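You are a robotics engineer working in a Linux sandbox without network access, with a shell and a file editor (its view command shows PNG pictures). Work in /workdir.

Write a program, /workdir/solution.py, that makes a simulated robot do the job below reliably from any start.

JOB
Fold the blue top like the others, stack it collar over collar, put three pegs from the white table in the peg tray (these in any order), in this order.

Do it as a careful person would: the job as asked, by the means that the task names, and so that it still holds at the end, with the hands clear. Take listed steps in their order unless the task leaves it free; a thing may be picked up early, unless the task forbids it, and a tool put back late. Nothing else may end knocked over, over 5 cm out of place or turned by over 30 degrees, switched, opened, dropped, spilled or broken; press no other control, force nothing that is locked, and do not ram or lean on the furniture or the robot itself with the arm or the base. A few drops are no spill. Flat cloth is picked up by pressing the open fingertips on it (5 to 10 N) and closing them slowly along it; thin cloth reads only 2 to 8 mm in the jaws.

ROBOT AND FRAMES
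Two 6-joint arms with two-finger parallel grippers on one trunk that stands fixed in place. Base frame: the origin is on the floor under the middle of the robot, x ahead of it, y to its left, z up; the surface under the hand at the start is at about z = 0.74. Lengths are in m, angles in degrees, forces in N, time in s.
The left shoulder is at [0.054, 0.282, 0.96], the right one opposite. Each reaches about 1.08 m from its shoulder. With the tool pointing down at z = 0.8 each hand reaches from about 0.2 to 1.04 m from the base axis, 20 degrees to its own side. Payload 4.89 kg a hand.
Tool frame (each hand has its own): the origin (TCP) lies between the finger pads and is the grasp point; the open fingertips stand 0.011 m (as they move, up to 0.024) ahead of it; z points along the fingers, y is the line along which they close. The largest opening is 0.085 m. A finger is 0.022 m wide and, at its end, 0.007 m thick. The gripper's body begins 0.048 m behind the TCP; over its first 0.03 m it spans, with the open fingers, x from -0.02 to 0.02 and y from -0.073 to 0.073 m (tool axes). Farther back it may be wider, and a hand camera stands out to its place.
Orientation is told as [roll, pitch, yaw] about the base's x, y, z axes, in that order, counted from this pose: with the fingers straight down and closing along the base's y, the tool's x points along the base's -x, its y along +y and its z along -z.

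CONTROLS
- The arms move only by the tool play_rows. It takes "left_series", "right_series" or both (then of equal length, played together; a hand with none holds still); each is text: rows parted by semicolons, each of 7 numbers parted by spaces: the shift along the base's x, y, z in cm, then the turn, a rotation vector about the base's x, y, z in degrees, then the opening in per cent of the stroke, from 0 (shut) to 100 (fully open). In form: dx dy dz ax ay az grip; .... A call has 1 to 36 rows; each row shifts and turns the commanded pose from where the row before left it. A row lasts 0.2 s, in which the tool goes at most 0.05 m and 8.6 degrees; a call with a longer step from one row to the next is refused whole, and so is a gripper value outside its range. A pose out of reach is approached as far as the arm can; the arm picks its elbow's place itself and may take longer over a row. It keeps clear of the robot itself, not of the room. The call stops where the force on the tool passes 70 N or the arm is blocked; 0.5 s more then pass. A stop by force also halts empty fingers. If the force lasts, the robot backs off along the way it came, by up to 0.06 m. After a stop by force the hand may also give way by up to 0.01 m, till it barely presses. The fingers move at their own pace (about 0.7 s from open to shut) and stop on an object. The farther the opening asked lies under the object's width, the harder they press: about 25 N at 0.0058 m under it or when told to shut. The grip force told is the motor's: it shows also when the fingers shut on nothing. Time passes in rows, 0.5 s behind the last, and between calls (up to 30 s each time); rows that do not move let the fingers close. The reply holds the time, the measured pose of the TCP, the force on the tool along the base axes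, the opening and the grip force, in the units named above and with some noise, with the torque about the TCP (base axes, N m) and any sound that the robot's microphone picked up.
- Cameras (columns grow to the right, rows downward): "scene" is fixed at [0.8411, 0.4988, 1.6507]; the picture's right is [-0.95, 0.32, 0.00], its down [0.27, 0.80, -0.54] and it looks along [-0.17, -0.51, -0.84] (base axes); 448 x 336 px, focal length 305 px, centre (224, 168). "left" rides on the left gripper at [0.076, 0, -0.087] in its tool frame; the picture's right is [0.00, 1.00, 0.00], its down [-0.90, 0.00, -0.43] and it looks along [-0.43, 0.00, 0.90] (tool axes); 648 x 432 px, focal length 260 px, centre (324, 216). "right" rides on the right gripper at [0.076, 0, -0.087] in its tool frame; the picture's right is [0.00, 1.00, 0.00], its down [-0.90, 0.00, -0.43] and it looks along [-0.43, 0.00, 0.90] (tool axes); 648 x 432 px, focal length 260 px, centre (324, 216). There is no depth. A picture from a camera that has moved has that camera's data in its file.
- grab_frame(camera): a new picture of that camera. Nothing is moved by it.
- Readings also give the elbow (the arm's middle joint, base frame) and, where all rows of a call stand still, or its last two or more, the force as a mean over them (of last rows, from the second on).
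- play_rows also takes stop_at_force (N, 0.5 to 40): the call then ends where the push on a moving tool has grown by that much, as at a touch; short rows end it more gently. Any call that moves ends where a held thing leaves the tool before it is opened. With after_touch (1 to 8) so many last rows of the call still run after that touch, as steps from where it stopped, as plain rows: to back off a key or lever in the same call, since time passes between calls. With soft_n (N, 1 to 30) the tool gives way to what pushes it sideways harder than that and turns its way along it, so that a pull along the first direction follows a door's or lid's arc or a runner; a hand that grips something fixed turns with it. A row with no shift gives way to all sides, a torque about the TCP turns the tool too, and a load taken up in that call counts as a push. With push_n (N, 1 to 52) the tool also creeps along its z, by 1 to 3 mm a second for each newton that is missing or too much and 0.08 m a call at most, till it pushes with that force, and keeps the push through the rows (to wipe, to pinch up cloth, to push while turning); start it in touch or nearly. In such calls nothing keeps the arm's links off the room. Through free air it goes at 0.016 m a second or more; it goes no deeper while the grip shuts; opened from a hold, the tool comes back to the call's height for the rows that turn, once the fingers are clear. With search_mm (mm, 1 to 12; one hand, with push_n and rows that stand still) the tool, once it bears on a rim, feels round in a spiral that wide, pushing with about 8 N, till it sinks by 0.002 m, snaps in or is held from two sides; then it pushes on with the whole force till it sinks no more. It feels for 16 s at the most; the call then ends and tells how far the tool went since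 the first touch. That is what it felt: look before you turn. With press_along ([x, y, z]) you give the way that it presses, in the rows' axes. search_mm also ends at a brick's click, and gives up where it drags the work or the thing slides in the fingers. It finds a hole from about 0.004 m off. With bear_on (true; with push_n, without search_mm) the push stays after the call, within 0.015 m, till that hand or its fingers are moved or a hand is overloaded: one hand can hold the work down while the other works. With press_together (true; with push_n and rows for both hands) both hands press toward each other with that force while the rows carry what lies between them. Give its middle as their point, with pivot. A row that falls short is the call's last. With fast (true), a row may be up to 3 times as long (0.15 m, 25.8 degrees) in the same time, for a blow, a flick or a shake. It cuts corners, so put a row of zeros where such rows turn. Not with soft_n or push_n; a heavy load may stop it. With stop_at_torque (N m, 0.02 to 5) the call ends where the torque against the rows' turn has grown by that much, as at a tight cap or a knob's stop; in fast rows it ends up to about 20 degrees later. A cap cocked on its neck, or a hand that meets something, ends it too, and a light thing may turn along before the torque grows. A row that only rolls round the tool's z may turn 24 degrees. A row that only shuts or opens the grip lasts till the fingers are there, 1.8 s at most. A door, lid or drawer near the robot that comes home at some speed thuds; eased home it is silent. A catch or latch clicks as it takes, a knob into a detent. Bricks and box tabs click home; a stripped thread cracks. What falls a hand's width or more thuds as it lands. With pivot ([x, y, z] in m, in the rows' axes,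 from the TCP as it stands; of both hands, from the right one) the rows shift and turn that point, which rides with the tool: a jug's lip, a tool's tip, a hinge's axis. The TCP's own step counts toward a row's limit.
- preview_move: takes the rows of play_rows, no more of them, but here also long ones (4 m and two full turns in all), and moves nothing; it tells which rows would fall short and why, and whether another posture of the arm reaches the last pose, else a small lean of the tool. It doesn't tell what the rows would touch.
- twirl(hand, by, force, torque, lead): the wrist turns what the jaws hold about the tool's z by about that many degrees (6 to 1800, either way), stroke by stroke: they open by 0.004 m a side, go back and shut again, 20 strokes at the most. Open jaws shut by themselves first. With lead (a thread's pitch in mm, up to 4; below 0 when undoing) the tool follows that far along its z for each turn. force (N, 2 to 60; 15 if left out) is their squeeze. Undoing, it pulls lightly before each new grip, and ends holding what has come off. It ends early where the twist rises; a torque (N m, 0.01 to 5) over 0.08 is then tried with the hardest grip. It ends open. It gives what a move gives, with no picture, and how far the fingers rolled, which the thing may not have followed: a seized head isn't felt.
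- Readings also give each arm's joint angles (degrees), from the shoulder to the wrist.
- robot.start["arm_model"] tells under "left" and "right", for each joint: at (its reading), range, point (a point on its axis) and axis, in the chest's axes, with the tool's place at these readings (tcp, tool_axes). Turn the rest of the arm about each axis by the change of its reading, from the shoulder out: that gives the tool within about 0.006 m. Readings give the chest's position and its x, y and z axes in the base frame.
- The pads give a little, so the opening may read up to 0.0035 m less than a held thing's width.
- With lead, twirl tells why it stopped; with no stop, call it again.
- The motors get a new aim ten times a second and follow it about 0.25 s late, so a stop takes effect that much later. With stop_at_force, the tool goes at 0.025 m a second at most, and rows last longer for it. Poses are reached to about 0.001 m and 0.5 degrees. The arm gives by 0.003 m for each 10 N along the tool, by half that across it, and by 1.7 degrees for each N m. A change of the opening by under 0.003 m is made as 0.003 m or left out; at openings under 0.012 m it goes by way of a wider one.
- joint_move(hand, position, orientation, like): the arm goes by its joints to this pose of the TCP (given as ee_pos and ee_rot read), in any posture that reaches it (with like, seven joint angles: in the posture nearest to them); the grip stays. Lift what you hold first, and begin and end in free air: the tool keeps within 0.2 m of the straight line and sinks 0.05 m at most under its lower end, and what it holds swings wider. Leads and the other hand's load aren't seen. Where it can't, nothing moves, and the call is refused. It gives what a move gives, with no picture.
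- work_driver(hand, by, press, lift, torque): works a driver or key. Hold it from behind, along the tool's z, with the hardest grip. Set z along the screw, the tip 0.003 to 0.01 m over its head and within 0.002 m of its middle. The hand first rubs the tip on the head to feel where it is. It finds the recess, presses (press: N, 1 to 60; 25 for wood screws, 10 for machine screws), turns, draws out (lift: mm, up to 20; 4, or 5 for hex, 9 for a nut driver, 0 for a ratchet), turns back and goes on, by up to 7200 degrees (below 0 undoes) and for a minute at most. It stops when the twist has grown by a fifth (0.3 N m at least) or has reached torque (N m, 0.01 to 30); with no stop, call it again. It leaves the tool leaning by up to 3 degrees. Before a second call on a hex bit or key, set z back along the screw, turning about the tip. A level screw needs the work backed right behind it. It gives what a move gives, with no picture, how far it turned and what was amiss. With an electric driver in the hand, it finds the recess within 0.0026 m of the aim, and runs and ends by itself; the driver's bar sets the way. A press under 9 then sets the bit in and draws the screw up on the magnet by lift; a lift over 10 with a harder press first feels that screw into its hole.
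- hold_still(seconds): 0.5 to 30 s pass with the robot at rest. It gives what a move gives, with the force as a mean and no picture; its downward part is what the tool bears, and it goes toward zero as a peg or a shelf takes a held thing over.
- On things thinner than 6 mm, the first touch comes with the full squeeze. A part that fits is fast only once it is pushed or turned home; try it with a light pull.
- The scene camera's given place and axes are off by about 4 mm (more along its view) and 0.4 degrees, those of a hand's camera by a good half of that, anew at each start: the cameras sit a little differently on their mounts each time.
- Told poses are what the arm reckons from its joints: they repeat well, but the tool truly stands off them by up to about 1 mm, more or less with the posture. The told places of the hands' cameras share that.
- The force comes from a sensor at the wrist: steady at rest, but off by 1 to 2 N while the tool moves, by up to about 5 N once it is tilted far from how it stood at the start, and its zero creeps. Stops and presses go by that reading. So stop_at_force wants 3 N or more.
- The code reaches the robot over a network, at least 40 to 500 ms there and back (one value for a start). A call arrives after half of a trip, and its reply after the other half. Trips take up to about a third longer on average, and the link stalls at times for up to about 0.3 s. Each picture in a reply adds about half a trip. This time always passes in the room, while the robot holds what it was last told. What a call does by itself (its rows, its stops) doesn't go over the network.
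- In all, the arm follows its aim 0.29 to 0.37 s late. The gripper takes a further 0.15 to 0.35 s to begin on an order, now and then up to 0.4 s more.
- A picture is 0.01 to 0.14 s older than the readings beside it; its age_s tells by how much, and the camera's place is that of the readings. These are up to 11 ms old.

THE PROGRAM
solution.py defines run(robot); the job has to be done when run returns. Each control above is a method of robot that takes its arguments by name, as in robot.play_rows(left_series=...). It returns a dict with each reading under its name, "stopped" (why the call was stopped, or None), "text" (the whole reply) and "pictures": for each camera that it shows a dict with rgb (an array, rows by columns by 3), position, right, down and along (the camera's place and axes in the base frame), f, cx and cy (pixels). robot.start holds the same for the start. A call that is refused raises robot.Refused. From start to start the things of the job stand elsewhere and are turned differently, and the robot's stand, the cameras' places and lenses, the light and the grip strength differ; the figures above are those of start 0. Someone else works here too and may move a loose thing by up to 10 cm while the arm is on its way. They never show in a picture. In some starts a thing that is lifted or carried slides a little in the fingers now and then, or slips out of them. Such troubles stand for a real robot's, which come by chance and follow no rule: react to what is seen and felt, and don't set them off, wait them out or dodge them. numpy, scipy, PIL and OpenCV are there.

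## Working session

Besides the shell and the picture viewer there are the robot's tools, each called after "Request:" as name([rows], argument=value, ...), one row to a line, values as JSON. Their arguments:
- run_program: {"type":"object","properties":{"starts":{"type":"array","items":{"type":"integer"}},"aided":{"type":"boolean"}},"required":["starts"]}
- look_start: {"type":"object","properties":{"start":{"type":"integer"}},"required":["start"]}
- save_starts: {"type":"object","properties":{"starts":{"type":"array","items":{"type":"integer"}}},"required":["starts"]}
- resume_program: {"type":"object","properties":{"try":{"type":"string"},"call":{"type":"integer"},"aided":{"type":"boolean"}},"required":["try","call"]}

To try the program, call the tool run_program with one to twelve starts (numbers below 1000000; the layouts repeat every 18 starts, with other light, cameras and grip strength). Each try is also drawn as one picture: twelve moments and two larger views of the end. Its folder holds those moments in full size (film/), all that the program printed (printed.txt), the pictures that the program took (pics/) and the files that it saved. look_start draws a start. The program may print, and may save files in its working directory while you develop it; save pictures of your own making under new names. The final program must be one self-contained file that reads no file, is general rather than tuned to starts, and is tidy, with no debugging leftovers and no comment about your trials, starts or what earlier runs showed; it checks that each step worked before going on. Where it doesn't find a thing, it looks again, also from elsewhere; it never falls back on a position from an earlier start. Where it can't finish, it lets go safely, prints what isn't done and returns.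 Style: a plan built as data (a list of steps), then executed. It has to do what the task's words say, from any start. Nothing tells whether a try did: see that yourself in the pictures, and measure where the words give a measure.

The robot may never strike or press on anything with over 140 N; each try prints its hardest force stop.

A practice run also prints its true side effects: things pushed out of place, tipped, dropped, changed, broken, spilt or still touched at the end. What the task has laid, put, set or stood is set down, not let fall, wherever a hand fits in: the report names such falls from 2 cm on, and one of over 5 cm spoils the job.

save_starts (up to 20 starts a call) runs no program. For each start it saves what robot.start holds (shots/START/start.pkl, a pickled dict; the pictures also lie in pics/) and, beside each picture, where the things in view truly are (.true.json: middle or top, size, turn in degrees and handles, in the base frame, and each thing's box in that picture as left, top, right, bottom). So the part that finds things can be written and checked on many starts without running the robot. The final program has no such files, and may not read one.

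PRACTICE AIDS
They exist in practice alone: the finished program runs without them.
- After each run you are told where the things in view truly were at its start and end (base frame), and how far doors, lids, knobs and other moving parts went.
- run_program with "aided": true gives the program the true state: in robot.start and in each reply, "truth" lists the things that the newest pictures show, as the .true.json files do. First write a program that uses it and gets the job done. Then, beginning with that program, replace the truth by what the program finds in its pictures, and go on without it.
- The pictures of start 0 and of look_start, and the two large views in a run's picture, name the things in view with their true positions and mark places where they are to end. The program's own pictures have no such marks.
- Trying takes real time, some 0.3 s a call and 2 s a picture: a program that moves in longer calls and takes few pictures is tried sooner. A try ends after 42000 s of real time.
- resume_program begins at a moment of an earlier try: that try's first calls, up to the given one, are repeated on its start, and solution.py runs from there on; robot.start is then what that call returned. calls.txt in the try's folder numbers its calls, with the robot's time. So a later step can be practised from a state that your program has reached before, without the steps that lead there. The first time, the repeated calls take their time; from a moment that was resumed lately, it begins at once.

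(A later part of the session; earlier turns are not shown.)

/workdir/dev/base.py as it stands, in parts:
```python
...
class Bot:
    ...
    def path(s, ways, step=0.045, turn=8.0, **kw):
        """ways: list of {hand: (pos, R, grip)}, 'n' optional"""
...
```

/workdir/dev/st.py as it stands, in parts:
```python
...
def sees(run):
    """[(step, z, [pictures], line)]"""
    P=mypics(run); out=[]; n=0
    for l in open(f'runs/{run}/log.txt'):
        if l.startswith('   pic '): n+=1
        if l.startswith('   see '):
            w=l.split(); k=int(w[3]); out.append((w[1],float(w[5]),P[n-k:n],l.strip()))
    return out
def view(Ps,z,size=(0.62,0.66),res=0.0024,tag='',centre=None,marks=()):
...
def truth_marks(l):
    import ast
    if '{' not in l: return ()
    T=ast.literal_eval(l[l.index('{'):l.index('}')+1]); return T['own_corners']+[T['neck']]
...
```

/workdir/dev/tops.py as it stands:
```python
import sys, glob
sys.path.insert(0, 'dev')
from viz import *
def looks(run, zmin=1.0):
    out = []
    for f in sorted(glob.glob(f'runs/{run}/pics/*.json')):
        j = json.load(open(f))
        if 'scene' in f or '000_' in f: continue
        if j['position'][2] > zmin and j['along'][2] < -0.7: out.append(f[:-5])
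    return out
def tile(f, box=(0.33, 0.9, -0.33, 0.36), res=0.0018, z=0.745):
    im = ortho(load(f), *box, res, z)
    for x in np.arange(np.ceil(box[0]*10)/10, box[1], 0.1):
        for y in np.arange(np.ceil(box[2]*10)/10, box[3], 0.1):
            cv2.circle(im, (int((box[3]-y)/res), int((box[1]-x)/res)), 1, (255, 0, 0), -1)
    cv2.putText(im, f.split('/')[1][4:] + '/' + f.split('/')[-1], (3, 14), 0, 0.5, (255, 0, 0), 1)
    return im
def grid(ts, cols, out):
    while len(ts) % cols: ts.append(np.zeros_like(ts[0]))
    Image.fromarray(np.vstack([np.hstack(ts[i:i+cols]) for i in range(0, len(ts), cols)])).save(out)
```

```bash
cd /workdir; cat src/a_arms.py; cat dev/harness.py; cat dev/st.py
```

```text
"""Folds the blue top, stacks it on the pile and puts three pegs in the tray.

The top is shaken out by letting it hang from one corner after another, laid face down, folded
(sides, sleeves, in half) and carried onto the pile. The hands' cameras check each stage, and a
poor result is taken up again. PLAN, at the end, lists the steps.
"""
import math
from dataclasses import dataclass

import cv2
import numpy as np
from scipy import ndimage
from scipy.optimize import minimize
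from scipy.spatial.transform import Rotation

HANDS = ('left', 'right')
SIDE = {'left': 1.0, 'right': -1.0}
TABLE = 0.74            # height of the table top
TABLE_SIZE = np.array([0.72, 1.5])
WALL = 0.74             # from the table's near edge to the wall behind it
BASKET_SIZE, BASKET_RIM = np.array([0.34, 0.27]), TABLE + 0.055
TRAY_SIZE, TRAY_RIM = np.array([0.12, 0.10]), TABLE + 0.04
PILE_SIZE, PILE_TOP = np.array([0.244, 0.215]), TABLE + 0.041
FOLDED_SIZE = np.array([0.228, 0.202])  # of one top on the pile
PEGS = 3
STROKE = 0.085          # largest opening of the jaws
TIP = 0.024             # shut fingertips ahead of the TCP
LEAST_SPAN, EASY_SPAN, FULL_SPAN = 0.17, 0.8, 0.811   # shoulder to wrist; the stretched arm makes 0.817
DOWN = np.diag([-1.0, 1.0, -1.0])
X, Y = np.array([1.0, 0.0]), np.array([0.0, 1.0])


def unit(v):
    v = np.asarray(v, float)
    return v / np.linalg.norm(v)


def angle(v):
    return math.degrees(math.atan2(v[1], v[0]))


def direction(degrees):
    return np.array([math.cos(math.radians(degrees)), math.sin(math.radians(degrees))])


def normal(v):
    """v turned a quarter turn anticlockwise."""
    return np.array([-v[1], v[0]])


def wrap(degrees, period=360):
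    return (degrees + period / 2) % period - period / 2


def other(hand):
    return 'right' if hand == 'left' else 'left'


def rotation(yaw, lean):
    """Tool axes for a yaw and a lean (the level way the fingers point, times degrees)."""
    swing = Rotation.from_rotvec([lean[1], -lean[0], 0], degrees=True)
    return (swing * Rotation.from_euler('z', yaw, degrees=True)).as_matrix() @ DOWN


def heading(hand, p):
    """Way of the arm's plane when its wrist stands over p."""
    d = np.array([p[0] - 0.06, p[1] - 0.42 * SIDE[hand]])
    return angle(d) + SIDE[hand] * math.degrees(math.asin(min(1.0, 0.134 / np.linalg.norm(d))))


def span(hand, tip, lean):
    """Shoulder-to-wrist distance that a fingertip place and lean need."""
    z = rotation(0, lean)[:, 2]
    wrist = np.asarray(tip) - (0.242 + TIP) * z
    ahead = direction(heading(hand, wrist))
    joint = wrist - 0.1 * unit(np.cross(z, np.append(normal(ahead), 0)))
    return math.hypot((joint[:2] - [0.06, 0.42 * SIDE[hand]]) @ ahead, joint[2] - 0.96)


def most_lean(z):
    """Largest lean that keeps the camera and the wrist off the table with the fingertips at height z."""
    return np.interp(z - TABLE, [0.0, 0.02, 0.15], [36, 42, 70])


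def lean_to_reach(hand, tip, lean=(0, 0), way=None):
    """The given lean, changed along way (by default outward) until the arm is neither too stretched nor too bent at tip."""
    way = direction(heading(hand, tip)) if way is None else way
    lean = np.asarray(lean, float)
    while span(hand, tip, lean) > EASY_SPAN and np.linalg.norm(lean + way) <= most_lean(tip[2]):
        lean = lean + way
    while span(hand, tip, lean) < LEAST_SPAN and np.linalg.norm(lean - way) <= most_lean(tip[2]):
        lean = lean - way
    return lean


def reaches(hand, xy, z):
    return span(hand, [*xy, z], direction(heading(hand, xy)) * most_lean(z)) < FULL_SPAN


def pulled_in(hand, xy, z, way):
    """xy, moved along way as far as it takes to bring it within reach."""
    return next((xy + way * s for s in np.arange(0, 0.4, 0.005) if reaches(hand, xy + way * s, z)), xy)


def upright_at(hand, xy, z):
    """xy, moved back towards the shoulder until the hand can stand upright there."""
    xy, back = np.asarray(xy, float), direction(heading(hand, xy))
    while span(hand, [*xy, z], (0, 0)) > EASY_SPAN:
        xy = xy - 0.01 * back
    return xy


def distance(hand, points):
    """Level distance from the arm's first axis."""
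    return np.linalg.norm(np.asarray(points) - [0.06, 0.42 * SIDE[hand]], axis=-1)


def flat_grip(hand, xy, z, across, lean):
    """Line of the jaws (as near to across as reach allows) and a lean that keeps both fingertips level."""
    options = []
    for turn in range(-90, 91, 10):
        line = direction(angle(across) + turn)
        way = normal(line) * np.sign(normal(line) @ direction(heading(hand, xy)))
        tilt = lean_to_reach(hand, [*xy, z], way * (way @ lean), way)
        needed = span(hand, [*xy, z], tilt)
        short = max(0.0, needed - EASY_SPAN, LEAST_SPAN - needed)
        options.append((3000 * short + abs(turn) + np.linalg.norm(tilt - lean), line, tilt))
    return min(options, key=lambda option: option[0])[1:]


def touching(level, opening, lean):
    """Height of the waypoint at which the fingertips, so far open, just touch a surface."""
    lead = 0.011 + 0.93 * (math.sqrt(0.0571 ** 2 - (opening / 2 - 0.005) ** 2) - 0.043)
    tilt = math.radians(np.linalg.norm(lean))
    return level + 0.011 * math.sin(tilt) - (TIP - lead) * math.cos(tilt)


def jaw_yaw(across, near):
    """Of the two yaws that close the jaws along across, the one nearer to near."""
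    return near + wrap(angle(across) - 90 - near, 180)


@dataclass
class To:
    """A waypoint of the shut fingertips; what is left out stays as it was."""
    xy: object = None
    z: float = None
    yaw: float = None
    lean: object = None     # the hand leans farther outward where reach or the wall calls for it
    jaws: float = None
    rows: int = 1
    step: float = 0.047
    rigid: bool = False     # no lean is added


class Arms:
    """Turns waypoints into rows and keeps the newest readings."""

    def __init__(self, robot):
        self.robot = robot
        self.reading = dict(robot.start)
        self.aim = {h: self.measured(h, self.width(h)) for h in HANDS}
        self.lean = {h: (0.0, 0.0) for h in HANDS}
        self.wall = math.inf    # x of the wall behind the table, once the table is found

    def width(self, hand):
        return self.reading[hand + '_grip_width']

    def xy(self, hand):
        return self.aim[hand][:2].copy()

    def z(self, hand):
        return self.aim[hand][2]

    def yaw(self, hand):
        return self.aim[hand][3]

    def measured(self, hand, jaws):
        """Pose from the readings: fingertips x, y, z, yaw, lean x, lean y, opening."""
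        turn = Rotation.from_euler('xyz', self.reading[hand + '_ee_rot'], degrees=True).as_matrix()
        z = -turn[:, 2]
        tip = np.array(self.reading[hand + '_ee_pos']) + TIP * z
        lean = z[:2] / max(np.linalg.norm(z[:2]), 1e-9) * math.degrees(math.acos(np.clip(-z[2], -1, 1)))
        spin = (rotation(0, lean) @ DOWN).T @ turn
        ahead = heading(hand, tip)
        return np.array([*tip, ahead + wrap(angle(spin[:, 0]) - ahead), *lean, jaws])

    def resolve(self, hand, before, to):
        pose = before.copy()
        for index, value in ((slice(0, 2), to.xy), (2, to.z), (3, to.yaw), (6, to.jaws)):
            if value is not None:
                pose[index] = value
        if to.lean is not None:
            self.lean[hand] = to.lean
        pose[4:6] = self.lean[hand] if to.rigid else lean_to_reach(hand, pose[:3], self.lean[hand])
        along, across = direction(pose[3])
        room = self.wall - 0.012 - max(0.047, 0.073 * abs(across) + 0.02 * abs(along), -0.105 * along)
        if pose[0] > room and not to.rigid:
            pose[4] = max(pose[4], min(25, math.degrees((pose[0] - room) / 0.07)))
        pose[0] = min(pose[0], room + 0.07 * math.radians(max(pose[4], 0)))
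        return pose

    @staticmethod
    def row(a, b):
        ra, rb = rotation(a[3], a[4:6]), rotation(b[3], b[4:6])
        shift = b[:3] - a[:3] - TIP * (rb[:, 2] - ra[:, 2])
        turn = Rotation.from_matrix(rb @ ra.T).as_rotvec(degrees=True)
        return np.array([*shift * 100, *turn, np.clip(b[6] / STROKE * 100, 0, 100)])

    def move(self, ways, **options):
        """Plays {hand: [To, ...]}, the hands in step. Returns why it stopped early, or None."""
        poses = {h: [self.aim[h]] for h in ways}
        for i in range(max(map(len, ways.values()))):
            tos = {h: w[i] if i < len(w) else To() for h, w in ways.items()}
            ends = {h: (poses[h][-1], self.resolve(h, poses[h][-1], tos[h])) for h in ways}
            count = max(t.rows for t in tos.values())
            for h, (a, b) in ends.items():
                parts = np.linspace(a, b, 7)
                rows = np.array([self.row(p, q) for p, q in zip(parts, parts[1:])]) * 6
                count = max(count, math.ceil(np.linalg.norm(rows[:, :3], axis=1).max() / 100 / tos[h].step),
                            math.ceil(np.linalg.norm(rows[:, 3:6], axis=1).max() / 8.3))
            for h, (a, b) in ends.items():
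                poses[h] += list(np.linspace(a, b, count + 1)[1:])
        total = len(next(iter(poses.values()))) - 1
        for first in range(0, total, 36):
            parts = {h: p[first:first + 37] for h, p in poses.items()}
            series = {h + '_series': '; '.join(' '.join('%.4f' % v for v in self.row(a, b)) for a, b in zip(p, p[1:]))
                      for h, p in parts.items()}
            try:
                reply = self.robot.play_rows(**series, **options)
            except self.robot.Refused as refusal:
                return str(refusal)
            self.reading.update(reply)
            stopped = reply['stopped']
            for h, p in parts.items():
                now = self.measured(h, p[-1][6])
                off = self.row(now, p[-1])
                astray = max(np.linalg.norm(off[:3]) / 1.2, np.linalg.norm(off[3:6]) / 4)     # under 1 when it follows well
                self.aim[h] = now if reply['stopped'] or astray > 1 else p[-1]
                if astray > 1.5 and not stopped:
                    stopped = 'the %s hand fell short' % h
            if stopped:
                return stopped
        return None

    def picture(self, camera):
        reply = self.robot.grab_frame(camera=camera)
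        self.reading.update(reply)
        return dict(reply['pictures'][camera], jaws_open=self.width(camera) > 0.075)


# ================================================================ development harness
import time, traceback
PILES = [(.88,-.52),(.72,-.38),(.55,.03),(.57,-.22),(.65,.03),(.95,-.20),(.49,.03),(.52,-.09),(.62,-.14),(.57,-.10),(.59,.05),(.89,-.30),(.72,-.06),(.69,.01),(.97,-.25),(.63,.03),(.74,-.25),(.95,-.20)]
BASKETS = [(.90,.33),(.55,.42),(.52,.72),(.48,.48),(.59,.79),(.74,.41),(.55,.64),(.50,.69),(.56,.58),(.71,.57),(.55,.68),(.81,.39),(.62,.74),(.67,.69),(.98,.38),(.52,.88),(.61,.43),(.83,.54)]
DEV = {'log': None, 'step': '', 't0': 0, 'n': 0, 'calls': 0}
def say(*a): print(*a, file=DEV['log'], flush=True)
def r3(v): return np.round(np.asarray(v, float), 3).tolist()
def fr(f): return None if f is None else (r3(f.origin), round(float(f.turn), 1))
_move, _picture, _cloth = Arms.move, Arms.picture, Worker.cloth
def move(self, ways, **kw):
    st = _move(self, ways, **kw); r = self.reading
    say('   mv t=%.1f wall=%.0f' % (r['t'], time.time() - DEV['t0']), *['| %s %s F%s w%.4f' % (h[0], r3(self.aim[h][:3]) + np.round(self.aim[h][3:6]).tolist(), r[h+'_force'], self.width(h)) for h in ways], ('STOP ' + st[:260]) if st else '')
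    return st
def picture(self, camera):
    p = _picture(self, camera); DEV['n'] += 1
    say('   pic', DEV['n'], camera, DEV['step'])
    if DEV.get('keep', True):
        import pickle
        with open('mypics.pkl', 'ab') as f: pickle.dump(dict({k: v for k, v in p.items() if k != 'rgb'}, step=DEV['step'], jpg=cv2.imencode('.jpg', p['rgb'], [cv2.IMWRITE_JPEG_QUALITY, 93])[1].tobytes()), f)
    return p
def cloth(self, pictures, z=TABLE + 0.005):
    top = _cloth(self, pictures, z)
    t = [t for t in self.arms.reading.get('truth') or [] if t['name'] == 'blue pyjama top']
    say('   see', DEV['step'], 'n', len(pictures), 'z %.3f area %.3f marks %d whole %s' % (z, top.area, len(top.marks), top.whole()), t and {k: t[0].get(k) for k in ('centre', 'corners', 'own_corners', 'neck', 'lies_open', 'top_z')},
        [(t['centre'], t['yaw']) for t in self.arms.reading.get('truth') or [] if t['name'] == 'folded pyjama top'])
    return top
Arms.move, Arms.picture, Worker.cloth = move, picture, cloth
def layout_of(job):
    return int(np.argmin([np.linalg.norm(job.pile.origin - p) + 0.3 * np.linalg.norm(job.basket.origin - b) for p, b in zip(PILES, BASKETS)]))
class Late(BaseException): pass
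_attempt, _run, _inspect, _edges, _tug = attempt, run, Job.inspect, Job.stack_edges, Job.tug
def inspect(self, place, ground, slack=0.0):
    c = _inspect(self, place, ground, slack); b = self.bundle
    say('   note bundle', fr(b), 'size', r3(b.size), 'fill %.2f stick %.3f collar %.2f' % (b.shape.area / b.size.prod(), np.max(np.abs(b.rim) - b.size / 2), b.collar_shows), r3(b.collar), 'rough %.3f' % b.roughness, 'pile', fr(self.pile), c)
    return c
def stack_edges(self):
    e = _edges(self); say('   note edges', r3([x[2] for x in e])); return e
def tug(self, *a):
    say('   note tug', *map(r3, a)); return _tug(self, *a)
Job.inspect, Job.stack_edges, Job.tug = inspect, stack_edges, tug
def before(job, name): pass
def after(job, name, complaint): return complaint
def attempt(job, step):
    name = step.action.__name__
    def logged(job):
        DEV['step'] = name
        if before(job, name): return None
        say('STEP', name)
        try:
            c = step.action(job)
        except Failed as f:
            say('FAILED', name, f); raise
        say('DONE', name, c or '', fr(job.frame))
        if name == 'survey':
            DEV['layout'] = layout_of(job); after(job, name, c)
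            say('LAYOUT', DEV['layout'], list(globals().get('K', {}).values()), 'edge', r3([job.edge, job.end]), 'pile', fr(job.pile), 'tray', fr(job.tray), 'place', fr(job.place), 'line', fr(job.line), 'spot', job.tray_spot)
        return c
    c, failed = _attempt(job, Step(step.name, logged, step.tries))
    return (c, failed) if failed else (after(job, name, c), False)
def wall(): return time.time() - DEV['t0']
def run(robot):
    DEV.update(log=open('log.txt', 'w'), t0=time.time(), n=0, passes=0)
    try: _run(robot)
    except Late: say('LATE')
    except Exception: say('Trace', traceback.format_exc())
"""st.py run starts steps cols res [size] [n]: top views of what the program saw -> /tmp/a.png"""
import sys,re,pickle,glob; sys.path.insert(0,'/workdir/dev'); sys.path.insert(0,'/workdir')
from tops import *
import solution as S
def mypics(run):
    out=[]
    with open(f'runs/{run}/mypics.pkl','rb') as f:
        while True:
            try: out.append(pickle.load(f))
            except EOFError: return out
def full(p): return dict(p,rgb=cv2.imdecode(np.frombuffer(p['jpg'],'u1'),1))
def sees(run):
    """[(step, z, [pictures], line)]"""
    P=mypics(run); out=[]; n=0
    for l in open(f'runs/{run}/log.txt'):
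        if l.startswith('   pic '): n+=1
        if l.startswith('   see '):
            w=l.split(); k=int(w[3]); out.append((w[1],float(w[5]),P[n-k:n],l.strip()))
    return out
def view(Ps,z,size=(0.62,0.66),res=0.0024,tag='',centre=None,marks=()):
    Ps=[full(p) for p in Ps]
    if centre is None:
        s=S.Shape(Ps,S.blue,z); centre=(s.points.min(0)+s.points.max(0))/2 if s.area else np.array([.6,0])
    box=(centre[0]-size[0]/2,centre[0]-size[0]/2+size[0]-1e-6,centre[1]-size[1]/2,centre[1]-size[1]/2+size[1]-1e-6)
    T=[ortho(p,*box,res,z).astype('f4') for p in Ps]
    T=[t*200/np.percentile(p['rgb'].reshape(-1,3),75,axis=0) for t,p in zip(T,Ps)]
    if len(T)==2: w=T[0].shape[1]//2; im=np.hstack([T[0][:,:w],T[1][:,w:]])
    else: im=T[0]
    im=np.ascontiguousarray(np.clip(im,0,255).astype('u1'))
    px=lambda x,y:(int((box[3]-y)/res), int((box[1]-x)/res))
    for x in np.arange(np.ceil(box[0]*10)/10, box[1], 0.1):
        for y in np.arange(np.ceil(box[2]*10)/10, box[3], 0.1):
            cv2.circle(im, px(x,y), 1, (255, 0, 0), -1)
    for i,m in enumerate(marks): cv2.circle(im, px(*m[:2]), 3, [(255,255,0),(255,255,0),(255,0,255),(255,0,255),(0,255,0)][i], 1)
    cv2.putText(im,tag,(3,12),0,0.42,(255,0,0),1); return im
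def truth_marks(l):
    import ast
    if '{' not in l: return ()
    T=ast.literal_eval(l[l.index('{'):l.index('}')+1]); return T['own_corners']+[T['neck']]
if __name__=='__main__':
    run,starts,steps,cols,res=sys.argv[1],sys.argv[2].split(','),sys.argv[3].split(','),int(sys.argv[4]),float(sys.argv[5]); size=tuple(map(float,sys.argv[6].split(','))) if len(sys.argv)>6 else (0.62,0.66); ts=[]
    if starts==['all']: starts=sorted((d.split('start')[1] for d in glob.glob(f'runs/{run}_start*')),key=lambda s:int(s)%18)
    for s in starts:
        L=[x for x in sees(f'{run}_start{s}') if any(x[0].startswith(t) for t in steps) and not (x[0]=='take_corner' and x[1]>0.77)]
        n=int(sys.argv[7]) if len(sys.argv)>7 else 99; L=L[:n] if n>0 else L[n:]
        row=[view(p,z,size,res,f'{s}/L{int(s)%18} {t}',marks=truth_marks(l)) for t,z,p,l in L]
        if len(steps)>1 and row:
            while len(row)%cols: row.append(np.zeros_like(row[0]))
        ts+=row
    h,w=ts[0].shape[:2]; grid([cv2.resize(t,(w,h)) for t in ts],cols,'/tmp/a.png')
```

```bash
cd /workdir; sed -n 278,293p src/d_job.py; ls runs | tr '\n' ' '; echo; ls dev; cat dev/r6.py dev/r5.py 2>/dev/null; cat runs/020_start377/printed.txt runs/020_start378/printed.txt runs/020_start369/printed.txt; nproc
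```

```text
    def scan_for_pegs(self, wanted):
        """Looks over the table, from further places while fewer loose pegs than wanted show."""
        pictures = []
        for shift, apart in ((0.05, 0.6), (0.4, 0.45), (-0.15, 0.45)):
            y = min(self.pile.origin[1] + shift, self.end - 0.45)
            pictures += self.overlook(Frame((np.clip(self.edge + 0.2, 0.48, 0.75), max(y, -0.3)), 0), 0, apart)
            self.tray.see(pictures)
            pegs = self.loose_pegs(pictures)
            if len(pegs) >= wanted:
                break
        return pegs

    def take_peg(self, peg, destination):
        """Picks up the peg with the hand that reaches both it and the destination best. Returns that hand."""
        hand = min(HANDS, key=lambda h: max(0.86, *distance(h, [peg.origin, destination])) + 0.001 * SIDE[h])
003_start1 004_start1 004_start16 004_start5 006_start1 006_start109 006_start127 006_start145 006_start163 006_start181 006_start19 006_start199 006_start37 006_start55 006_start73 006_start91 007_start19 008_start37 009_start1 009_start109 009_start127 009_start145 009_start163 009_start181 009_start19 009_start199 009_start37 009_start55 009_start73 009_start91 010_start1 010_start109 010_start127 010_start145 010_start163 010_start181 010_start19 010_start199 010_start37 010_start55 010_start73 010_start91 011_start0 011_start10 011_start11 011_start12 011_start2 011_start3 011_start4 011_start5 011_start6 011_start7 011_start8 011_start9 012_start1 012_start13 012_start14 012_start15 012_start16 012_start17 013_start0 013_start10 013_start11 013_start13 013_start14 013_start16 013_start2 013_start3 013_start5 013_start6 013_start7 013_start9 014_start0 014_start1 014_start11 014_start13 014_start14 014_start16 014_start2 014_start3 014_start5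 014_start6 014_start8 014_start9 015_start18 015_start217 015_start22 015_start23 015_start24 015_start25 015_start28 015_start30 015_start32 015_start33 015_start34 015_start35 016_start20 016_start21 016_start26 016_start27 016_start29 016_start31 016_start36 016_start40 016_start41 016_start42 016_start46 016_start50 017_start235 017_start43 017_start47 017_start48 017_start51 017_start52 017_start53 017_start54 017_start59 017_start60 017_start64 017_start68 018_start252 018_start254 018_start255 018_start257 018_start258 018_start259 018_start261 018_start262 018_start263 018_start265 018_start266 018_start268 019_start270 019_start273 019_start274 019_start275 019_start276 019_start277 019_start278 019_start283 019_start284 019_start285 019_start302 019_start320 020_start369 020_start370 020_start371 020_start372 020_start373 020_start374 020_start375 020_start376 020_start377 020_start378 020_start379 020_start380 
base.py
core.py
e1.py
e2.py
e3.py
e4.py
e5.py
e6.py
fake.py
fin.py
harness.py
m2.py
mk.py
mock.py
picsof.py
prof.py
pv.py
r1.py
r2.py
r3.py
r4.py
r5.py
r6.py
sheet.py
st.py
stages.py
sumlog.sh
surv.py
tops.py
tr.py
truth.py
viz.py


def before(job, name):
    if wall() > 11500: raise Late()

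NAMES = 'hem sleeve tuck two'.split()
VARIANTS = {
    0: (.094, .090, .21, 1),
    14: (.088, .086, .21, 2),
    2: (.094, .084, .21, 1),
    6: (.088, .090, .205, 1),
    7: (.094, .090, .21, 0),
    10: (.094, .090, .205, 1),
    5: (.088, .084, .21, 1),
    11: (.094, .090, .215, 1),
    16: (.088, .090, .21, 1),
    3: (.094, .084, .21, 0),
    9: (.094, .090, .21, 1),
    13: (.088, .086, .21, 0)}
def before(job, name):
    if wall() > 10500: raise Late()
def after(job, name, complaint):
    if name == 'survey': K.update(zip(NAMES, VARIANTS.get(DEV['layout'], VARIANTS[0])))
    if name == 'check_fold' and complaint: say('IGNORED', complaint); return None
    if name == 'square_up':
        DEV['passes'] += 1
        return complaint or 'forced'
    return complaint
Beginning the top anew: the top lies 0.031 m off the edges of the pile.
Beginning the top anew: the second sleeve does not show.
Beginning the top anew: the second sleeve does not show.
Beginning the top anew: the second sleeve does not show.
Beginning the top anew: the front of the top does not show.
Beginning the top anew: the front of the top does not show.
Beginning the top anew: the front of the top does not show.
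Not done: take both sleeves (the front of the top does not show)
Not done: lay the top face down (not begun)
Not done: lay the top out flat (not begun)
Not done: fold the sides in (not begun)
Not done: fold the sleeves in (not begun)
Not done: tuck in the bulges (not begun)
Not done: draw the shoulders onto the table (not begun)
Not done: fold the top in half (not begun)
Not done: check that it is folded like the others (not begun)
Not done: stack it on the pile (not begun)
Not done: square it up with the pile (not begun)
Beginning the top anew: the folded top measures 0.216 by 0.220 m.
Beginning the top anew: the front of the top does not show.
Beginning the top anew: the front of the top does not show.
Beginning the top anew: the front of the top does not show.
Beginning the top anew: the front of the top does not show.
Beginning the top anew: the front of the top does not show.
Beginning the top anew: the front of the top does not show.
Not done: take both sleeves (the front of the top does not show)
Not done: lay the top face down (not begun)
Not done: lay the top out flat (not begun)
Not done: fold the sides in (not begun)
Not done: fold the sleeves in (not begun)
Not done: tuck in the bulges (not begun)
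Not done: draw the shoulders onto the table (not begun)
Not done: fold the top in half (not begun)
Not done: check that it is folded like the others (not begun)
Not done: stack it on the pile (not begun)
Not done: square it up with the pile (not begun)
Not done: put the pegs in the tray (only 1 pegs were found)
2
```

```bash
cd /workdir; cat dev/fake.py dev/mk.py dev/m2.py; cat dev/fin.py dev/pv.py
```

```text
# ---- dry run: the cloth stays in the basket, its pictures are made up
DEV['keep'] = False
def fake_shape(poly):
    global colour_map
    keep = colour_map
    colour_map = lambda *a: (cells_of(poly).astype(float), np.ones(GRID.shape[:2], bool))
    try: return Shape([], blue, TABLE)
    finally: colour_map = keep
def fake_cloth(self, pictures, z=TABLE + 0.005):
    s, (x, y), A = DEV['step'], self.lane(), self.arms; W = WHOLE.copy(); B = rectangle((0.228, 0.21))
    if s == 'take_corner' and self.stacked:
        t = fake_shape(self.pile.at(*B.T)); t.marks = np.tile(self.pile.at(0.0, 0.0), (200, 1)); return t
    if s == 'take_corner' and z > TABLE + 0.03: return _cloth(self, pictures, z)
    if s == 'take_corner' and len(pictures) == 2:
        t = fake_shape(self.bundle.at(*B.T)); t.marks = np.tile(self.bundle.at(0.0, 0.0), (200, 1)); return t
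    if s == 'take_corner': P = np.array([[0, -0.06], [0.07, 0.05], [0.06, 0.2], [-0.1, 0.2], [-0.06, 0.03]]) + [x, y]
    elif s == 'take_opposite_corner':
        h = A.xy('right'); P = np.array([[0.01, 0.38], [0.08, 0.3], [0.08, 0.03], [-0.02, 0.03], [-0.02, 0.23], [-0.08, 0.31]]) + h
    elif s == 'take_sleeves': P = Frame(A.xy('left') + [0.27, -0.088], 219).at(*W[W[:, 1] > -0.1].T)
    elif s == 'lay_by_sleeves': P = Frame(self.line.at(-0.05, 0), 0).at(*(W * [0.85, 0.96]).T)
    elif s == 'lay_by_hem': P = self.place.at(*W.T)
    elif s == 'fold_hems':
        W[:, 1] = np.clip(W[:, 1], -np.interp(W[:, 0], [0.2, 0.22, 0.48], [0.3, 0.17, 0.1]), np.interp(W[:, 0], [0.2, 0.22, 0.48], [0.3, 0.17, 0.1])); P = self.frame.at(*W.T)
    elif s == 'fold_sleeves': DEV['tk'] = 0; W[:, 1] = np.clip(W[:, 1], -0.11, 0.112); P = self.frame.at(*W.T)
    elif s == 'tuck_sides': DEV['tk'] += 1; W[:, 1] = np.clip(W[:, 1], -0.11 if DEV['tk'] < 2 else -0.1, 0.102); P = self.frame.at(*W.T)
    elif s == 'draw_onto_table': W[:, 1] = np.clip(W[:, 1], -0.1, 0.102); P = self.frame.at(*(W + [0.065, 0]).T)
    elif s == 'check_fold': P = self.bundle.at(*B.T)
    elif s == 'square_up':
        DEV['k'] = DEV.get('k', 0) + 1; P = self.pile.at(*(B + [(0.04, 0), (0, -0.03), (0, 0), (-0.028, 0), (0, 0.03), (0, 0)][(DEV['k'] - 1) % 6]).T)
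    return fake_shape(P)
_holds = Worker.holds
def fake_holds(self, hand):
    return self.arms.aim[hand][6] < 0.012 if DEV['step'] in CLOTH_STEPS else _holds(self, hand)
def fake_move(self, ways, **kw):
    if DEV['step'] == 'take_corner' and 'left' in ways and len(ways['left']) == 7:
        for to in ways['left']:
            if to.z is not None and TABLE + 0.01 < to.z < TABLE + 0.032: to.z += 0.1
    return move(self, ways, **kw)
Worker.cloth, Worker.holds, Arms.move = fake_cloth, fake_holds, fake_move
Bundle.find_collar = lambda self, grey: (np.array([0.095, 0.0]), 0.9)
Bundle.fault = lambda self, slack: None
Shape.shows_print = lambda self: len(self.marks) > 60 or DEV['step'] == 'take_sleeves'
CLOTH_STEPS = 'take_corner take_opposite_corner take_sleeves lay_by_sleeves lay_by_hem fold_hems fold_sleeves tuck_sides fold_in_half check_fold stack square_up'.split()

def after(job, name, complaint):
    if name == 'square_up' and DEV['passes'] == 0 or name == 'check_fold' and DEV['passes'] == 1:
        DEV['passes'] += 1
        return 'forced'
    return complaint
TIME_TO_IMPROVE = 5000
"""Offline driver: table things drawn from the truth, pegs and boxes follow the hands."""
import sys, os, importlib; sys.path.insert(0,'/workdir/dev'); sys.path.insert(0,'/workdir')
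from mock import *; from truth import truth; import solution as S
TAB=[(.60,.69),(.35,.74),(.2,1.09),(.25,.94),(.3,1.14),(.55,.84),(.2,1.09),(.2,1.09),(.3,.99),(.35,1.04),(.25,1.09),(.6,.79),(.35,1.04),(.35,1.14),(.65,.84),(.3,1.19),(.4,.9),(.55,.84)]
class M2(Mock):
    def __init__(s,i):
        super().__init__(i,None); T=truth(i); F=lambda t,d=0:S.Frame(t['centre'][:2],t['yaw']+d)
        s.e,s.end=TAB[i]; s.pegs=[F(t,90) for t in T['peg']]; s.pegs=[p for k,p in enumerate(s.pegs) if all(np.linalg.norm(p.origin-q.origin)>0.01 for q in s.pegs[:k])]
        s.tray=F(T['peg tray'][0] if 'peg tray' in T else T['pot'][0] if 0 else dict(centre={6:(.37,-.28),7:(.35,-.34),8:(.4,-.42),11:(.74,-.53)}[i],yaw=20)); s.basket=F(T['wash basket'][0]) if 'wash basket' in T else S.Frame(S.BASKETS[i],8); s.pile=F(T['folded pyjama top'][0],90) if 'folded pyjama top' in T else S.Frame(S.PILES[i],0); s.held={}; s.start.pop('truth'); s.s.pop('truth',None)
    def play_rows(s,**kw):
        hs=[h for h in base.SIDE if h+'_series' in kw]; P={h:s.P[h] for h in hs}
        for h in hs:
            p,R=P[h]
            for r in np.array([[float(x) for x in r.split()] for r in kw[h+'_series'].split(';')]):
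                q=p+r[:3]/100; R=Rot.from_rotvec(r[3:6],degrees=True).as_matrix()@R; tip=q+0.024*R[:,2]; w=r[6]*0.00085; yaw=S.angle(R[:,1]); p=q
                if h in s.held:
                    f,loc,d,ww=s.held[h]; f.__init__(S.Frame(tip[:2],yaw).at(*loc),yaw+d)
                    if w>ww: del s.held[h]
                elif w<0.012 and tip[2]<0.79:
                    for f,size,ww in [(g,(0,0),0.019) for g in s.pegs]+[(s.tray,S.TRAY_SIZE,0.004),(s.basket,S.BASKET_SIZE,0.005)]:
                        if w<ww and abs(f.outside(tip[:2],size))<0.015 and (ww>0.01 or tip[2]>0.755): s.held[h]=(f,S.Frame(tip[:2],yaw).local(f.origin),f.turn-yaw,ww); break
                if h=='left' and (tip[1]>s.end+0.11-0.07): print('   WALL',tip.round(3))
        r=super().play_rows(**kw)
        for h in hs:
            if h in s.held: s.s[h+'_grip_width']=s.held[h][3]
            elif s.s[h+'_grip_width']<=0.003 and 'fake_shape' in dir(S): s.s[h+'_grip_width']=0.0
        return dict(s.s)
    def grab_frame(s,camera):
        pic=dict(s.start['pictures'][camera]); p,R=s.P[camera]; pic.update(position=p+R@[0.076,0,-0.087],right=R[:,1],down=R@[-0.903,0,-0.43],along=R@[-0.43,0,0.903])
        im=np.full((432,648,3),120,'u1'); box=lambda f,size:f.at(*S.rectangle(size).T)
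        L=[(box(S.Frame([s.e+.36,s.end-.75],0),S.TABLE_SIZE),.74,(200,200,200)),(box(s.basket,S.BASKET_SIZE),.795,(235,235,235)),(box(s.basket,S.BASKET_SIZE-.014),.795,(180,180,180)),(box(s.basket,(.2,.16)),.78,(70,140,200)),
           (box(s.pile,S.PILE_SIZE-.016),.775,(200,180,50)),(box(S.Frame(s.pile.at(.07,0),s.pile.turn),(.006,.08)),.781,(140,126,35)),(box(s.tray,S.TRAY_SIZE),.778,(50,130,65))]+[(box(g,(.076,.02)),.751,(210,120,50)) for g in s.pegs]
        for poly,z,col in L:
            u,v,d=base.project(pic,np.c_[poly,np.full(len(poly),z)])
            if d.min()>0.02: cv2.fillPoly(im,[np.int32(np.c_[u,v]*8-4)],col,cv2.LINE_AA,3)
            elif z==.74:
                X=S.GRID[::3,::3][S.cells_of(poly)[::3,::3]]; u,v,d=base.project(pic,np.c_[X,np.full(len(X),z)]); k=(d>0.05)&(abs(u)<3000)&(abs(v)<3000); cv2.fillPoly(im,[cv2.convexHull(np.int32(np.c_[u,v][k]*8-4))],col,cv2.LINE_AA,3)
        pic['rgb']=im; return dict(s.s,pictures={camera:pic})
os.makedirs('/tmp/mk',exist_ok=True)
for i in map(int,sys.argv[1:]):
    os.makedirs(f'/tmp/mk/{i}',exist_ok=True); os.chdir(f'/tmp/mk/{i}')
    m=M2(i); import builtins; keep=builtins.print
    import mock; mock.print=lambda *a: keep('   ',S.DEV['step'],*a); print=mock.print
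    S.run(m); txt=open('log.txt').read().splitlines(); keep(i,'t',round(m.s['t']),'pics',S.DEV['n'])
    for l in txt:
        if l.startswith(('FAILED','LAYOUT')) or (l.startswith('DONE') and not l.split(None,2)[2].startswith(('None','(['))): keep('  ',l)
    if 'Trace' in '\n'.join(txt): t='\n'.join(txt); keep(t[t.index('Trace'):][:1500])
"""fin.py run [starts]: each look at the stack in plain runs, measured -> /tmp/a.png"""
import sys,glob,json; sys.path.insert(0,'/workdir/dev'); sys.path.insert(0,'/workdir')
from pv import *
import solution as S
run=sys.argv[1]; ts=[]; last='last' in sys.argv
starts=sys.argv[2].split(',') if len(sys.argv)>2 and sys.argv[2]!='all' else sorted(d.split('start')[1] for d in glob.glob(f'runs/{run}_start*'))
for s in starts:
    pile=None; found=[]
    P=pics(f'{run}_start{s}')
    for k,(n,t,f) in enumerate(P):
        p=load(f); p={k_:(np.array(v) if k_ in('position','right','down','along') else v) for k_,v in p.items()}
        if k<4 or not 1.17<p['position'][2]<1.21 or p['along'][2]>-0.85: continue
        if (k and P[k-1][0]==n-1) or (k+1<len(P) and P[k+1][0]==n+1): continue
        q=S.find_pile([p],True) if 'right' in f else None
        if q and S.Shape([p],S.yellow,0.775).area>0.04: pile=q; continue
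        if pile is None: continue
        sh=S.Shape([p],S.blue,S.PILE_TOP+0.017)
        if sh.area<0.03 or sh.area>0.07 or not sh.whole() or np.linalg.norm(sh.points.mean(0)-pile.origin)>0.08: continue
        b=S.Bundle(p,sh,S.PILE_TOP+0.022,pile.u); J=S.Job.__new__(S.Job); J.pile,J.top,J.bundle=pile,sh,b
        try: e=np.array([x[2] for x in J.stack_edges()])
        except Exception: e=np.full((4,2),np.nan)
        c=pile.origin; im=top(f,(c[0]-.17,c[0]+.17,c[1]-.17,c[1]+.17),0.34/300.01,0.798)[:300,:300].copy()
        txt=[f'{s} L{int(s)%18} #{n}','%.3f x %.3f r%.3f'%(*b.size,b.roughness),'c%.2f %.3f e %.3f/%.3f'%(b.collar_shows,b.collar[1],e.max(),e.min())]
        for i,x in enumerate(txt): cv2.putText(im,x,(3,12+(0,270,284)[i]),0,0.45,(200,0,0),1)
        found.append((im,txt,e,b))
    for im,txt,e,b in found[-1:] if last else found:
        ts.append(im); print(*txt,'stick %.3f fill %.2f turn %.0f'%(np.max(np.abs(b.rim)-b.size/2),b.shape.area/b.size.prod(),b.turn-pile.turn),b.fault(0) or '')
grid([cv2.resize(t,(300,300)) for t in ts],6 if not last else 4,'/tmp/a.png')
"""pv.py run first last cols res [x0,x1,y0,y1]: top views of the pictures of a plain run -> /tmp/a.png"""
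import sys,glob,json; sys.path.insert(0,'/workdir/dev'); sys.path.insert(0,'/workdir')
from tops import *
def pics(run):
    T={int(l.split()[0]):float(l.split()[1]) for l in open(f'runs/{run}/calls.txt') if l.split() and l.split()[0].isdigit()}
    out=[]
    for f in sorted(glob.glob(f'runs/{run}/pics/*.json')):
        n=int(f.split('/')[-1][:3])
        if n and 'true' not in f: out.append((n,T.get(n,0),f[:-5]))
    return out
def top(f,box,res,z=0.745):
    p=load(f); t=ortho(p,*box,res,z).astype('f4'); t=t*200/np.percentile(p['rgb'].reshape(-1,3),75,axis=0)
    return np.ascontiguousarray(np.clip(t,0,255).astype('u1'))
if __name__=='__main__':
    run,a,b,cols,res=sys.argv[1],float(sys.argv[2]),float(sys.argv[3]),int(sys.argv[4]),float(sys.argv[5]); box=tuple(map(float,sys.argv[6].split(',')))
    P=[p for p in pics(run) if a<=p[1]<=b]; ts=[]; i=0
    while i<len(P):
        n,t,f=P[i]; im=top(f,box,res); tag=f'{t:.0f} {f.split("_")[-1][0]}'
        if i+1<len(P) and P[i+1][0]==n+1:
            y=(load(f)['position'][1]+load(P[i+1][2])['position'][1])/2; w=int(np.clip((box[3]-y)/res,0,im.shape[1]))
            im[:,w:]=top(P[i+1][2],box,res)[:,w:]; i+=1; tag+='r'
        i+=1
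        for x in np.arange(np.ceil(box[0]*10)/10, box[1], 0.1):
            for y in np.arange(np.ceil(box[2]*10)/10, box[3], 0.1): cv2.circle(im,(int((box[3]-y)/res),int((box[1]-x)/res)),1,(255,0,0),-1)
        cv2.putText(im,tag,(3,12),0,0.45,(255,0,0),1); ts.append(im)
    grid(ts,cols,'/tmp/a.png')
```

```bash
cd /workdir; python3 - <<'E'
import sys,glob; sys.path.insert(0,'dev')
from st import *
for r in ('014','015','016','017','018','019'):
    for d in sorted(glob.glob(f'runs/{r}_start*')):
        try: L=open(d+'/log.txt').read().splitlines()
        except Exception: continue
        seq=[]
        for l in L:
            if l.startswith('FAILED'): seq.append('F:'+l.split()[1][:14]+'('+' '.join(l.split()[2:])[:22]+')')
            elif l.startswith('DONE') and not l.split(None,2)[2].startswith(('None','([')): seq.append('C:'+l.split()[1][:14]+'('+' '.join(l.split()[2:])[:18]+')')
            elif l.startswith('DONE lay_by_hem'): seq.append('FLAT')
            elif l.startswith('DONE square_up'): seq.append('STACKED')
        if any(s.startswith(('F:take','F:lay','C:lay')) for s in seq): print(d[5:], 'L%d'%(int(d.split('start')[1])%18),' '.join(seq))
E
```

```text
014_start14 L14 F:take_sleeves(the second sleeve does) F:take_corner(the blue top is not in) F:take_corner(the blue top is not in) F:take_corner(the blue top is not in) F:take_corner(the blue top is not in) F:take_corner(the blue top is not in) F:take_corner(the blue top is not in) F:take_corner(the blue top is not in) F:take_corner(the blue top is not in) F:take_corner(the blue top is not in) F:take_corner(the blue top is not in) F:take_corner(the blue top is not in) F:take_corner(the blue top is not in) F:take_corner(the blue top is not in) F:take_corner(the blue top is not in) F:take_corner(the blue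 top is not in) F:take_corner(the blue top is not in) F:take_corner(the blue top is not in) F:take_corner(the blue top is not in) F:take_corner(the blue top is not in) F:take_corner(the blue top is not in) F:take_corner(the blue top is not in) F:take_corner(the blue top is not in) F:take_corner(the blue top is not in) F:take_corner(the blue top is not in) F:take_corner(the blue top is not in) F:take_corner(the blue top is not in) F:take_corner(the blue top is not in) F:take_corner(the blue top is not in) F:take_corner(the blue top is not in) F:take_corner(the blue top is not in) F:take_corner(the blue top is not in) F:take_corner(the blue top is not in) F:take_corner(the blue top is not in) F:take_corner(the blue top is not in) F:take_corner(the blue top is not in) F:take_corner(the blue top is not in) F:take_corner(the blue top is not in) F:take_corner(the blue top is not in) F:take_corner(the blue top is not in) F:take_corner(the blue top is not in) F:take_corner(the blue top is not in) F:take_corner(the blue top is not in) F:take_corner(the blue top is not in) F:take_corner(the blue top is not in) F:take_corner(the blue top is not in) F:take_corner(the blue top is not in) F:take_corner(the blue top is not in) F:take_corner(the blue top is not in) F:take_corner(the blue top is not in) F:take_corner(the blue top is not in) F:take_corner(the blue top is not in) F:take_corner(the blue top is not in) F:take_corner(the blue top is not in) F:take_corner(the blue top is not in) F:take_corner(the blue top is not in) F:take_corner(the blue top is not in) F:take_corner(the blue top is not in) F:take_corner(the blue top is not in) F:take_corner(the blue top is not in) F:take_corner(the blue top is not in) F:take_corner(the blue top is not in) F:take_corner(the blue top is not in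) F:take_corner(the blue top is not in) F:take_corner(the blue top is not in) F:take_corner(the blue top is not in) F:take_corner(the blue top is not in) F:take_corner(the blue top is not in) F:take_corner(the blue top is not in) F:take_corner(the blue top is not in) F:take_corner(the blue top is not in) F:take_corner(the blue top is not in) F:take_corner(the blue top is not in) F:take_corner(the blue top is not in) F:take_corner(the blue top is not in) F:take_corner(the blue top is not in) F:take_corner(the blue top is not in) F:take_corner(the blue top is not in) F:take_corner(the blue top is not in) F:take_corner(the blue top is not in) F:take_corner(the blue top is not in) F:take_corner(the blue top is not in) F:take_corner(the blue top is not in) F:take_corner(the blue top is not in) F:take_corner(the blue top is not in) F:take_corner(the blue top is not in) F:take_corner(the blue top is not in) F:take_corner(the blue top is not in) F:take_corner(the blue top is not in) F:take_corner(the blue top is not in) F:take_corner(the blue top is not in) F:take_corner(the blue top is not in) F:take_corner(the blue top is not in) F:take_corner(the blue top is not in) F:take_corner(the blue top is not in) F:take_corner(the blue top is not in) F:take_corner(the blue top is not in) F:take_corner(the blue top is not in) F:take_corner(the blue top is not in) F:take_corner(the blue top is not in) F:take_corner(the blue top is not in) F:take_corner(the blue top is not in) F:take_corner(the blue top is not in) F:take_corner(the blue top is not in) F:take_corner(the blue top is not in) F:take_corner(the blue top is not in) F:take_corner(the blue top is not in) F:take_corner(the blue top is not in) F:take_corner(the blue top is not in) F:take_corner(the blue top is not in) F:take_corner(the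 blue top is not in) F:take_corner(the blue top is not in) F:take_corner(the blue top is not in) F:take_corner(the blue top is not in) F:take_corner(the blue top is not in) F:take_corner(the blue top is not in) F:take_corner(the blue top is not in) F:take_corner(the blue top is not in) F:take_corner(the blue top is not in) F:take_corner(the blue top is not in) F:take_corner(the blue top is not in) F:take_corner(the blue top is not in) F:take_corner(the blue top is not in) F:take_corner(the blue top is not in) F:take_corner(the blue top is not in) F:take_corner(the blue top is not in) F:take_corner(the blue top is not in) F:take_corner(the blue top is not in) F:take_corner(the blue top is not in) F:take_corner(the blue top is not in) F:take_corner(the blue top is not in) F:take_corner(the blue top is not in) F:take_corner(the blue top is not in) F:take_corner(the blue top is not in) F:take_corner(the blue top is not in) F:take_corner(the blue top is not in) F:take_corner(the blue top is not in) F:take_corner(the blue top is not in) F:take_corner(the blue top is not in) F:take_corner(the blue top is not in) F:take_corner(the blue top is not in) F:take_corner(the blue top is not in) F:take_corner(the blue top is not in) F:take_corner(the blue top is not in) F:take_corner(the blue top is not in) F:take_corner(the blue top is not in) F:take_corner(the blue top is not in) F:take_corner(the blue top is not in) F:take_corner(the blue top is not in) F:take_corner(the blue top is not in) F:take_corner(the blue top is not in) F:take_corner(the blue top is not in) F:take_corner(the blue top is not in) F:take_corner(the blue top is not in) F:take_corner(the blue top is not in) F:take_corner(the blue top is not in) F:take_corner(the blue top is not in) F:take_corner(the blue top is not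 in) F:take_corner(the blue top is not in) F:take_corner(the blue top is not in) F:take_corner(the blue top is not in) F:take_corner(the blue top is not in) F:take_corner(the blue top is not in) F:take_corner(the blue top is not in) F:take_corner(the blue top is not in) F:take_corner(the blue top is not in) F:take_corner(the blue top is not in) F:take_corner(the blue top is not in) F:take_corner(the blue top is not in) F:take_corner(the blue top is not in) F:take_corner(the blue top is not in) F:take_corner(the blue top is not in) F:take_corner(the blue top is not in) F:take_corner(the blue top is not in) F:take_corner(the blue top is not in) F:take_corner(the blue top is not in) F:take_corner(the blue top is not in) F:take_corner(the blue top is not in) F:take_corner(the blue top is not in) F:take_corner(the blue top is not in) F:take_corner(the blue top is not in) F:take_corner(the blue top is not in) F:take_corner(the blue top is not in) F:take_corner(the blue top is not in) F:take_corner(the blue top is not in) F:take_corner(the blue top is not in) F:take_corner(the blue top is not in) F:take_corner(the blue top is not in) F:take_corner(the blue top is not in) F:take_corner(the blue top is not in) F:take_corner(the blue top is not in) F:take_corner(the blue top is not in) F:take_corner(the blue top is not in) F:take_corner(the blue top is not in) F:take_corner(the blue top is not in) F:take_corner(the blue top is not in) F:take_corner(the blue top is not in) F:take_corner(the blue top is not in) F:take_corner(the blue top is not in) F:take_corner(the blue top is not in) F:take_corner(the blue top is not in) F:take_corner(the blue top is not in) F:take_corner(the blue top is not in) F:take_corner(the blue top is not in) F:take_corner(the blue top is not in) F:take_corner(the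 blue top is not in) F:take_corner(the blue top is not in) F:take_corner(the blue top is not in) F:take_corner(the blue top is not in) F:take_corner(the blue top is not in) F:take_corner(the blue top is not in) F:take_corner(the blue top is not in) F:take_corner(the blue top is not in)
014_start6 L6 F:take_corner(the left hand lost its) F:take_sleeves(the second sleeve does) F:take_sleeves(the second sleeve does)
015_start24 L6 F:lay_by_hem(the left hand fell sho)
015_start30 L12 F:take_corner(the left hand lost its) FLAT C:fold_in_half(the folded top mea) C:pull_onto_pile(the folded top mea) C:tug(the folded top mea) C:tug(the folded top mea) F:tug(no tug needed)
015_start32 L14 C:lay_by_hem(the top does not l) C:fold_in_half(the folded top mea) C:pull_onto_pile(the folded top mea) C:tug(the folded top mea) C:tug(the folded top mea) C:tug(the folded top mea)
015_start33 L15 F:park_pegs(stopped in row 11 (rig) F:take_corner(the left hand lost its) FLAT C:fold_in_half(the folded top mea) C:pull_onto_pile(the folded top mea) C:tug(the folded top mea) C:tug(the folded top mea) C:tug(the folded top mea)
015_start35 L17 F:take_corner(the left hand lost its) FLAT C:fold_in_half(the folded top mea) C:pull_onto_pile(the folded top mea) C:tug(the folded top mea) C:tug(the folded top mea) C:tug(the folded top mea)
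016_start27 L9 F:take_corner(the left hand lost its) FLAT F:tug(no tug needed)
016_start29 L11 F:take_corner(the left hand lost its) FLAT C:tug(the folded top mea)
016_start42 L6 F:lay_by_hem(the left hand fell sho)
016_start46 L10 F:lay_by_hem(the left hand fell sho)
017_start235 L1 F:take_corner(the left hand lost its) F:take_corner(the left hand lost its) FLAT
017_start43 L7 F:lay_by_hem(stopped in row 9 (left)
017_start60 L6 F:lay_by_hem(stopped in row 9 (left)
017_start64 L10 F:lay_by_hem(the left hand fell sho)
018_start255 L3 F:take_sleeves(the second sleeve does) F:take_sleeves(the second sleeve does) C:lay_by_hem(the top does not l)
018_start259 L7 F:park_pegs(the fingers missed the) F:take_corner(the left hand lost its) FLAT C:check_fold(the collar does no) C:square_up(the collar does no)
018_start263 L11 FLAT STACKED F:take_sleeves(the second sleeve does)
018_start266 L14 FLAT C:check_fold(the collar does no) C:square_up(the folded top mea) F:take_sleeves(the second sleeve does)
019_start275 L5 F:take_corner(the left hand lost its) FLAT C:square_up(the top lies 0.036) FLAT C:square_up(the folded top mea)
019_start277 L7 F:park_pegs(stopped in row 13 (rig) F:take_sleeves(the front of the top d) F:take_sleeves(the front of the top d) F:take_sleeves(the front of the top d) F:take_sleeves(the front of the top d) F:take_sleeves(the second sleeve does) F:take_sleeves(the left hand fell sho)
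019_start285 L15 F:take_corner(the left hand lost its) FLAT STACKED
```

```bash
cd /workdir; python3 - <<'E'
import sys,glob; sys.path.insert(0,'dev')
from st import *
ts=[]
for r in ['019_start277','018_start255','014_start6']:
    L=[x for x in sees(r) if x[0] in('take_corner','take_opposite_corner','take_sleeves','lay_by_sleeves','lay_by_hem') and not (x[0]=='take_corner' and x[1]>0.77)]
    for t,z,p,l in L: ts.append(view(p,z,(0.7,0.7),0.003,f'{r[9:]} {t[:13]} n{len(p)}',marks=truth_marks(l)))
print(len(ts)); h,w=ts[0].shape[:2]; grid([cv2.resize(t,(w,h)) for t in ts],8,'/tmp/a.png')
E
```

```text
Traceback (most recent call last):
  File "<stdin>", line 5, in <module>
  File "/workdir/dev/st.py", line 14, in sees
    P=mypics(run); out=[]; n=0
  File "/workdir/dev/st.py", line 7, in mypics
    with open(f'runs/{run}/mypics.pkl','rb') as f:
         ~~~~^^^^^^^^^^^^^^^^^^^^^^^^^^^^^^^
FileNotFoundError: [Errno 2] No such file or directory: 'runs/014_start6/mypics.pkl'
```

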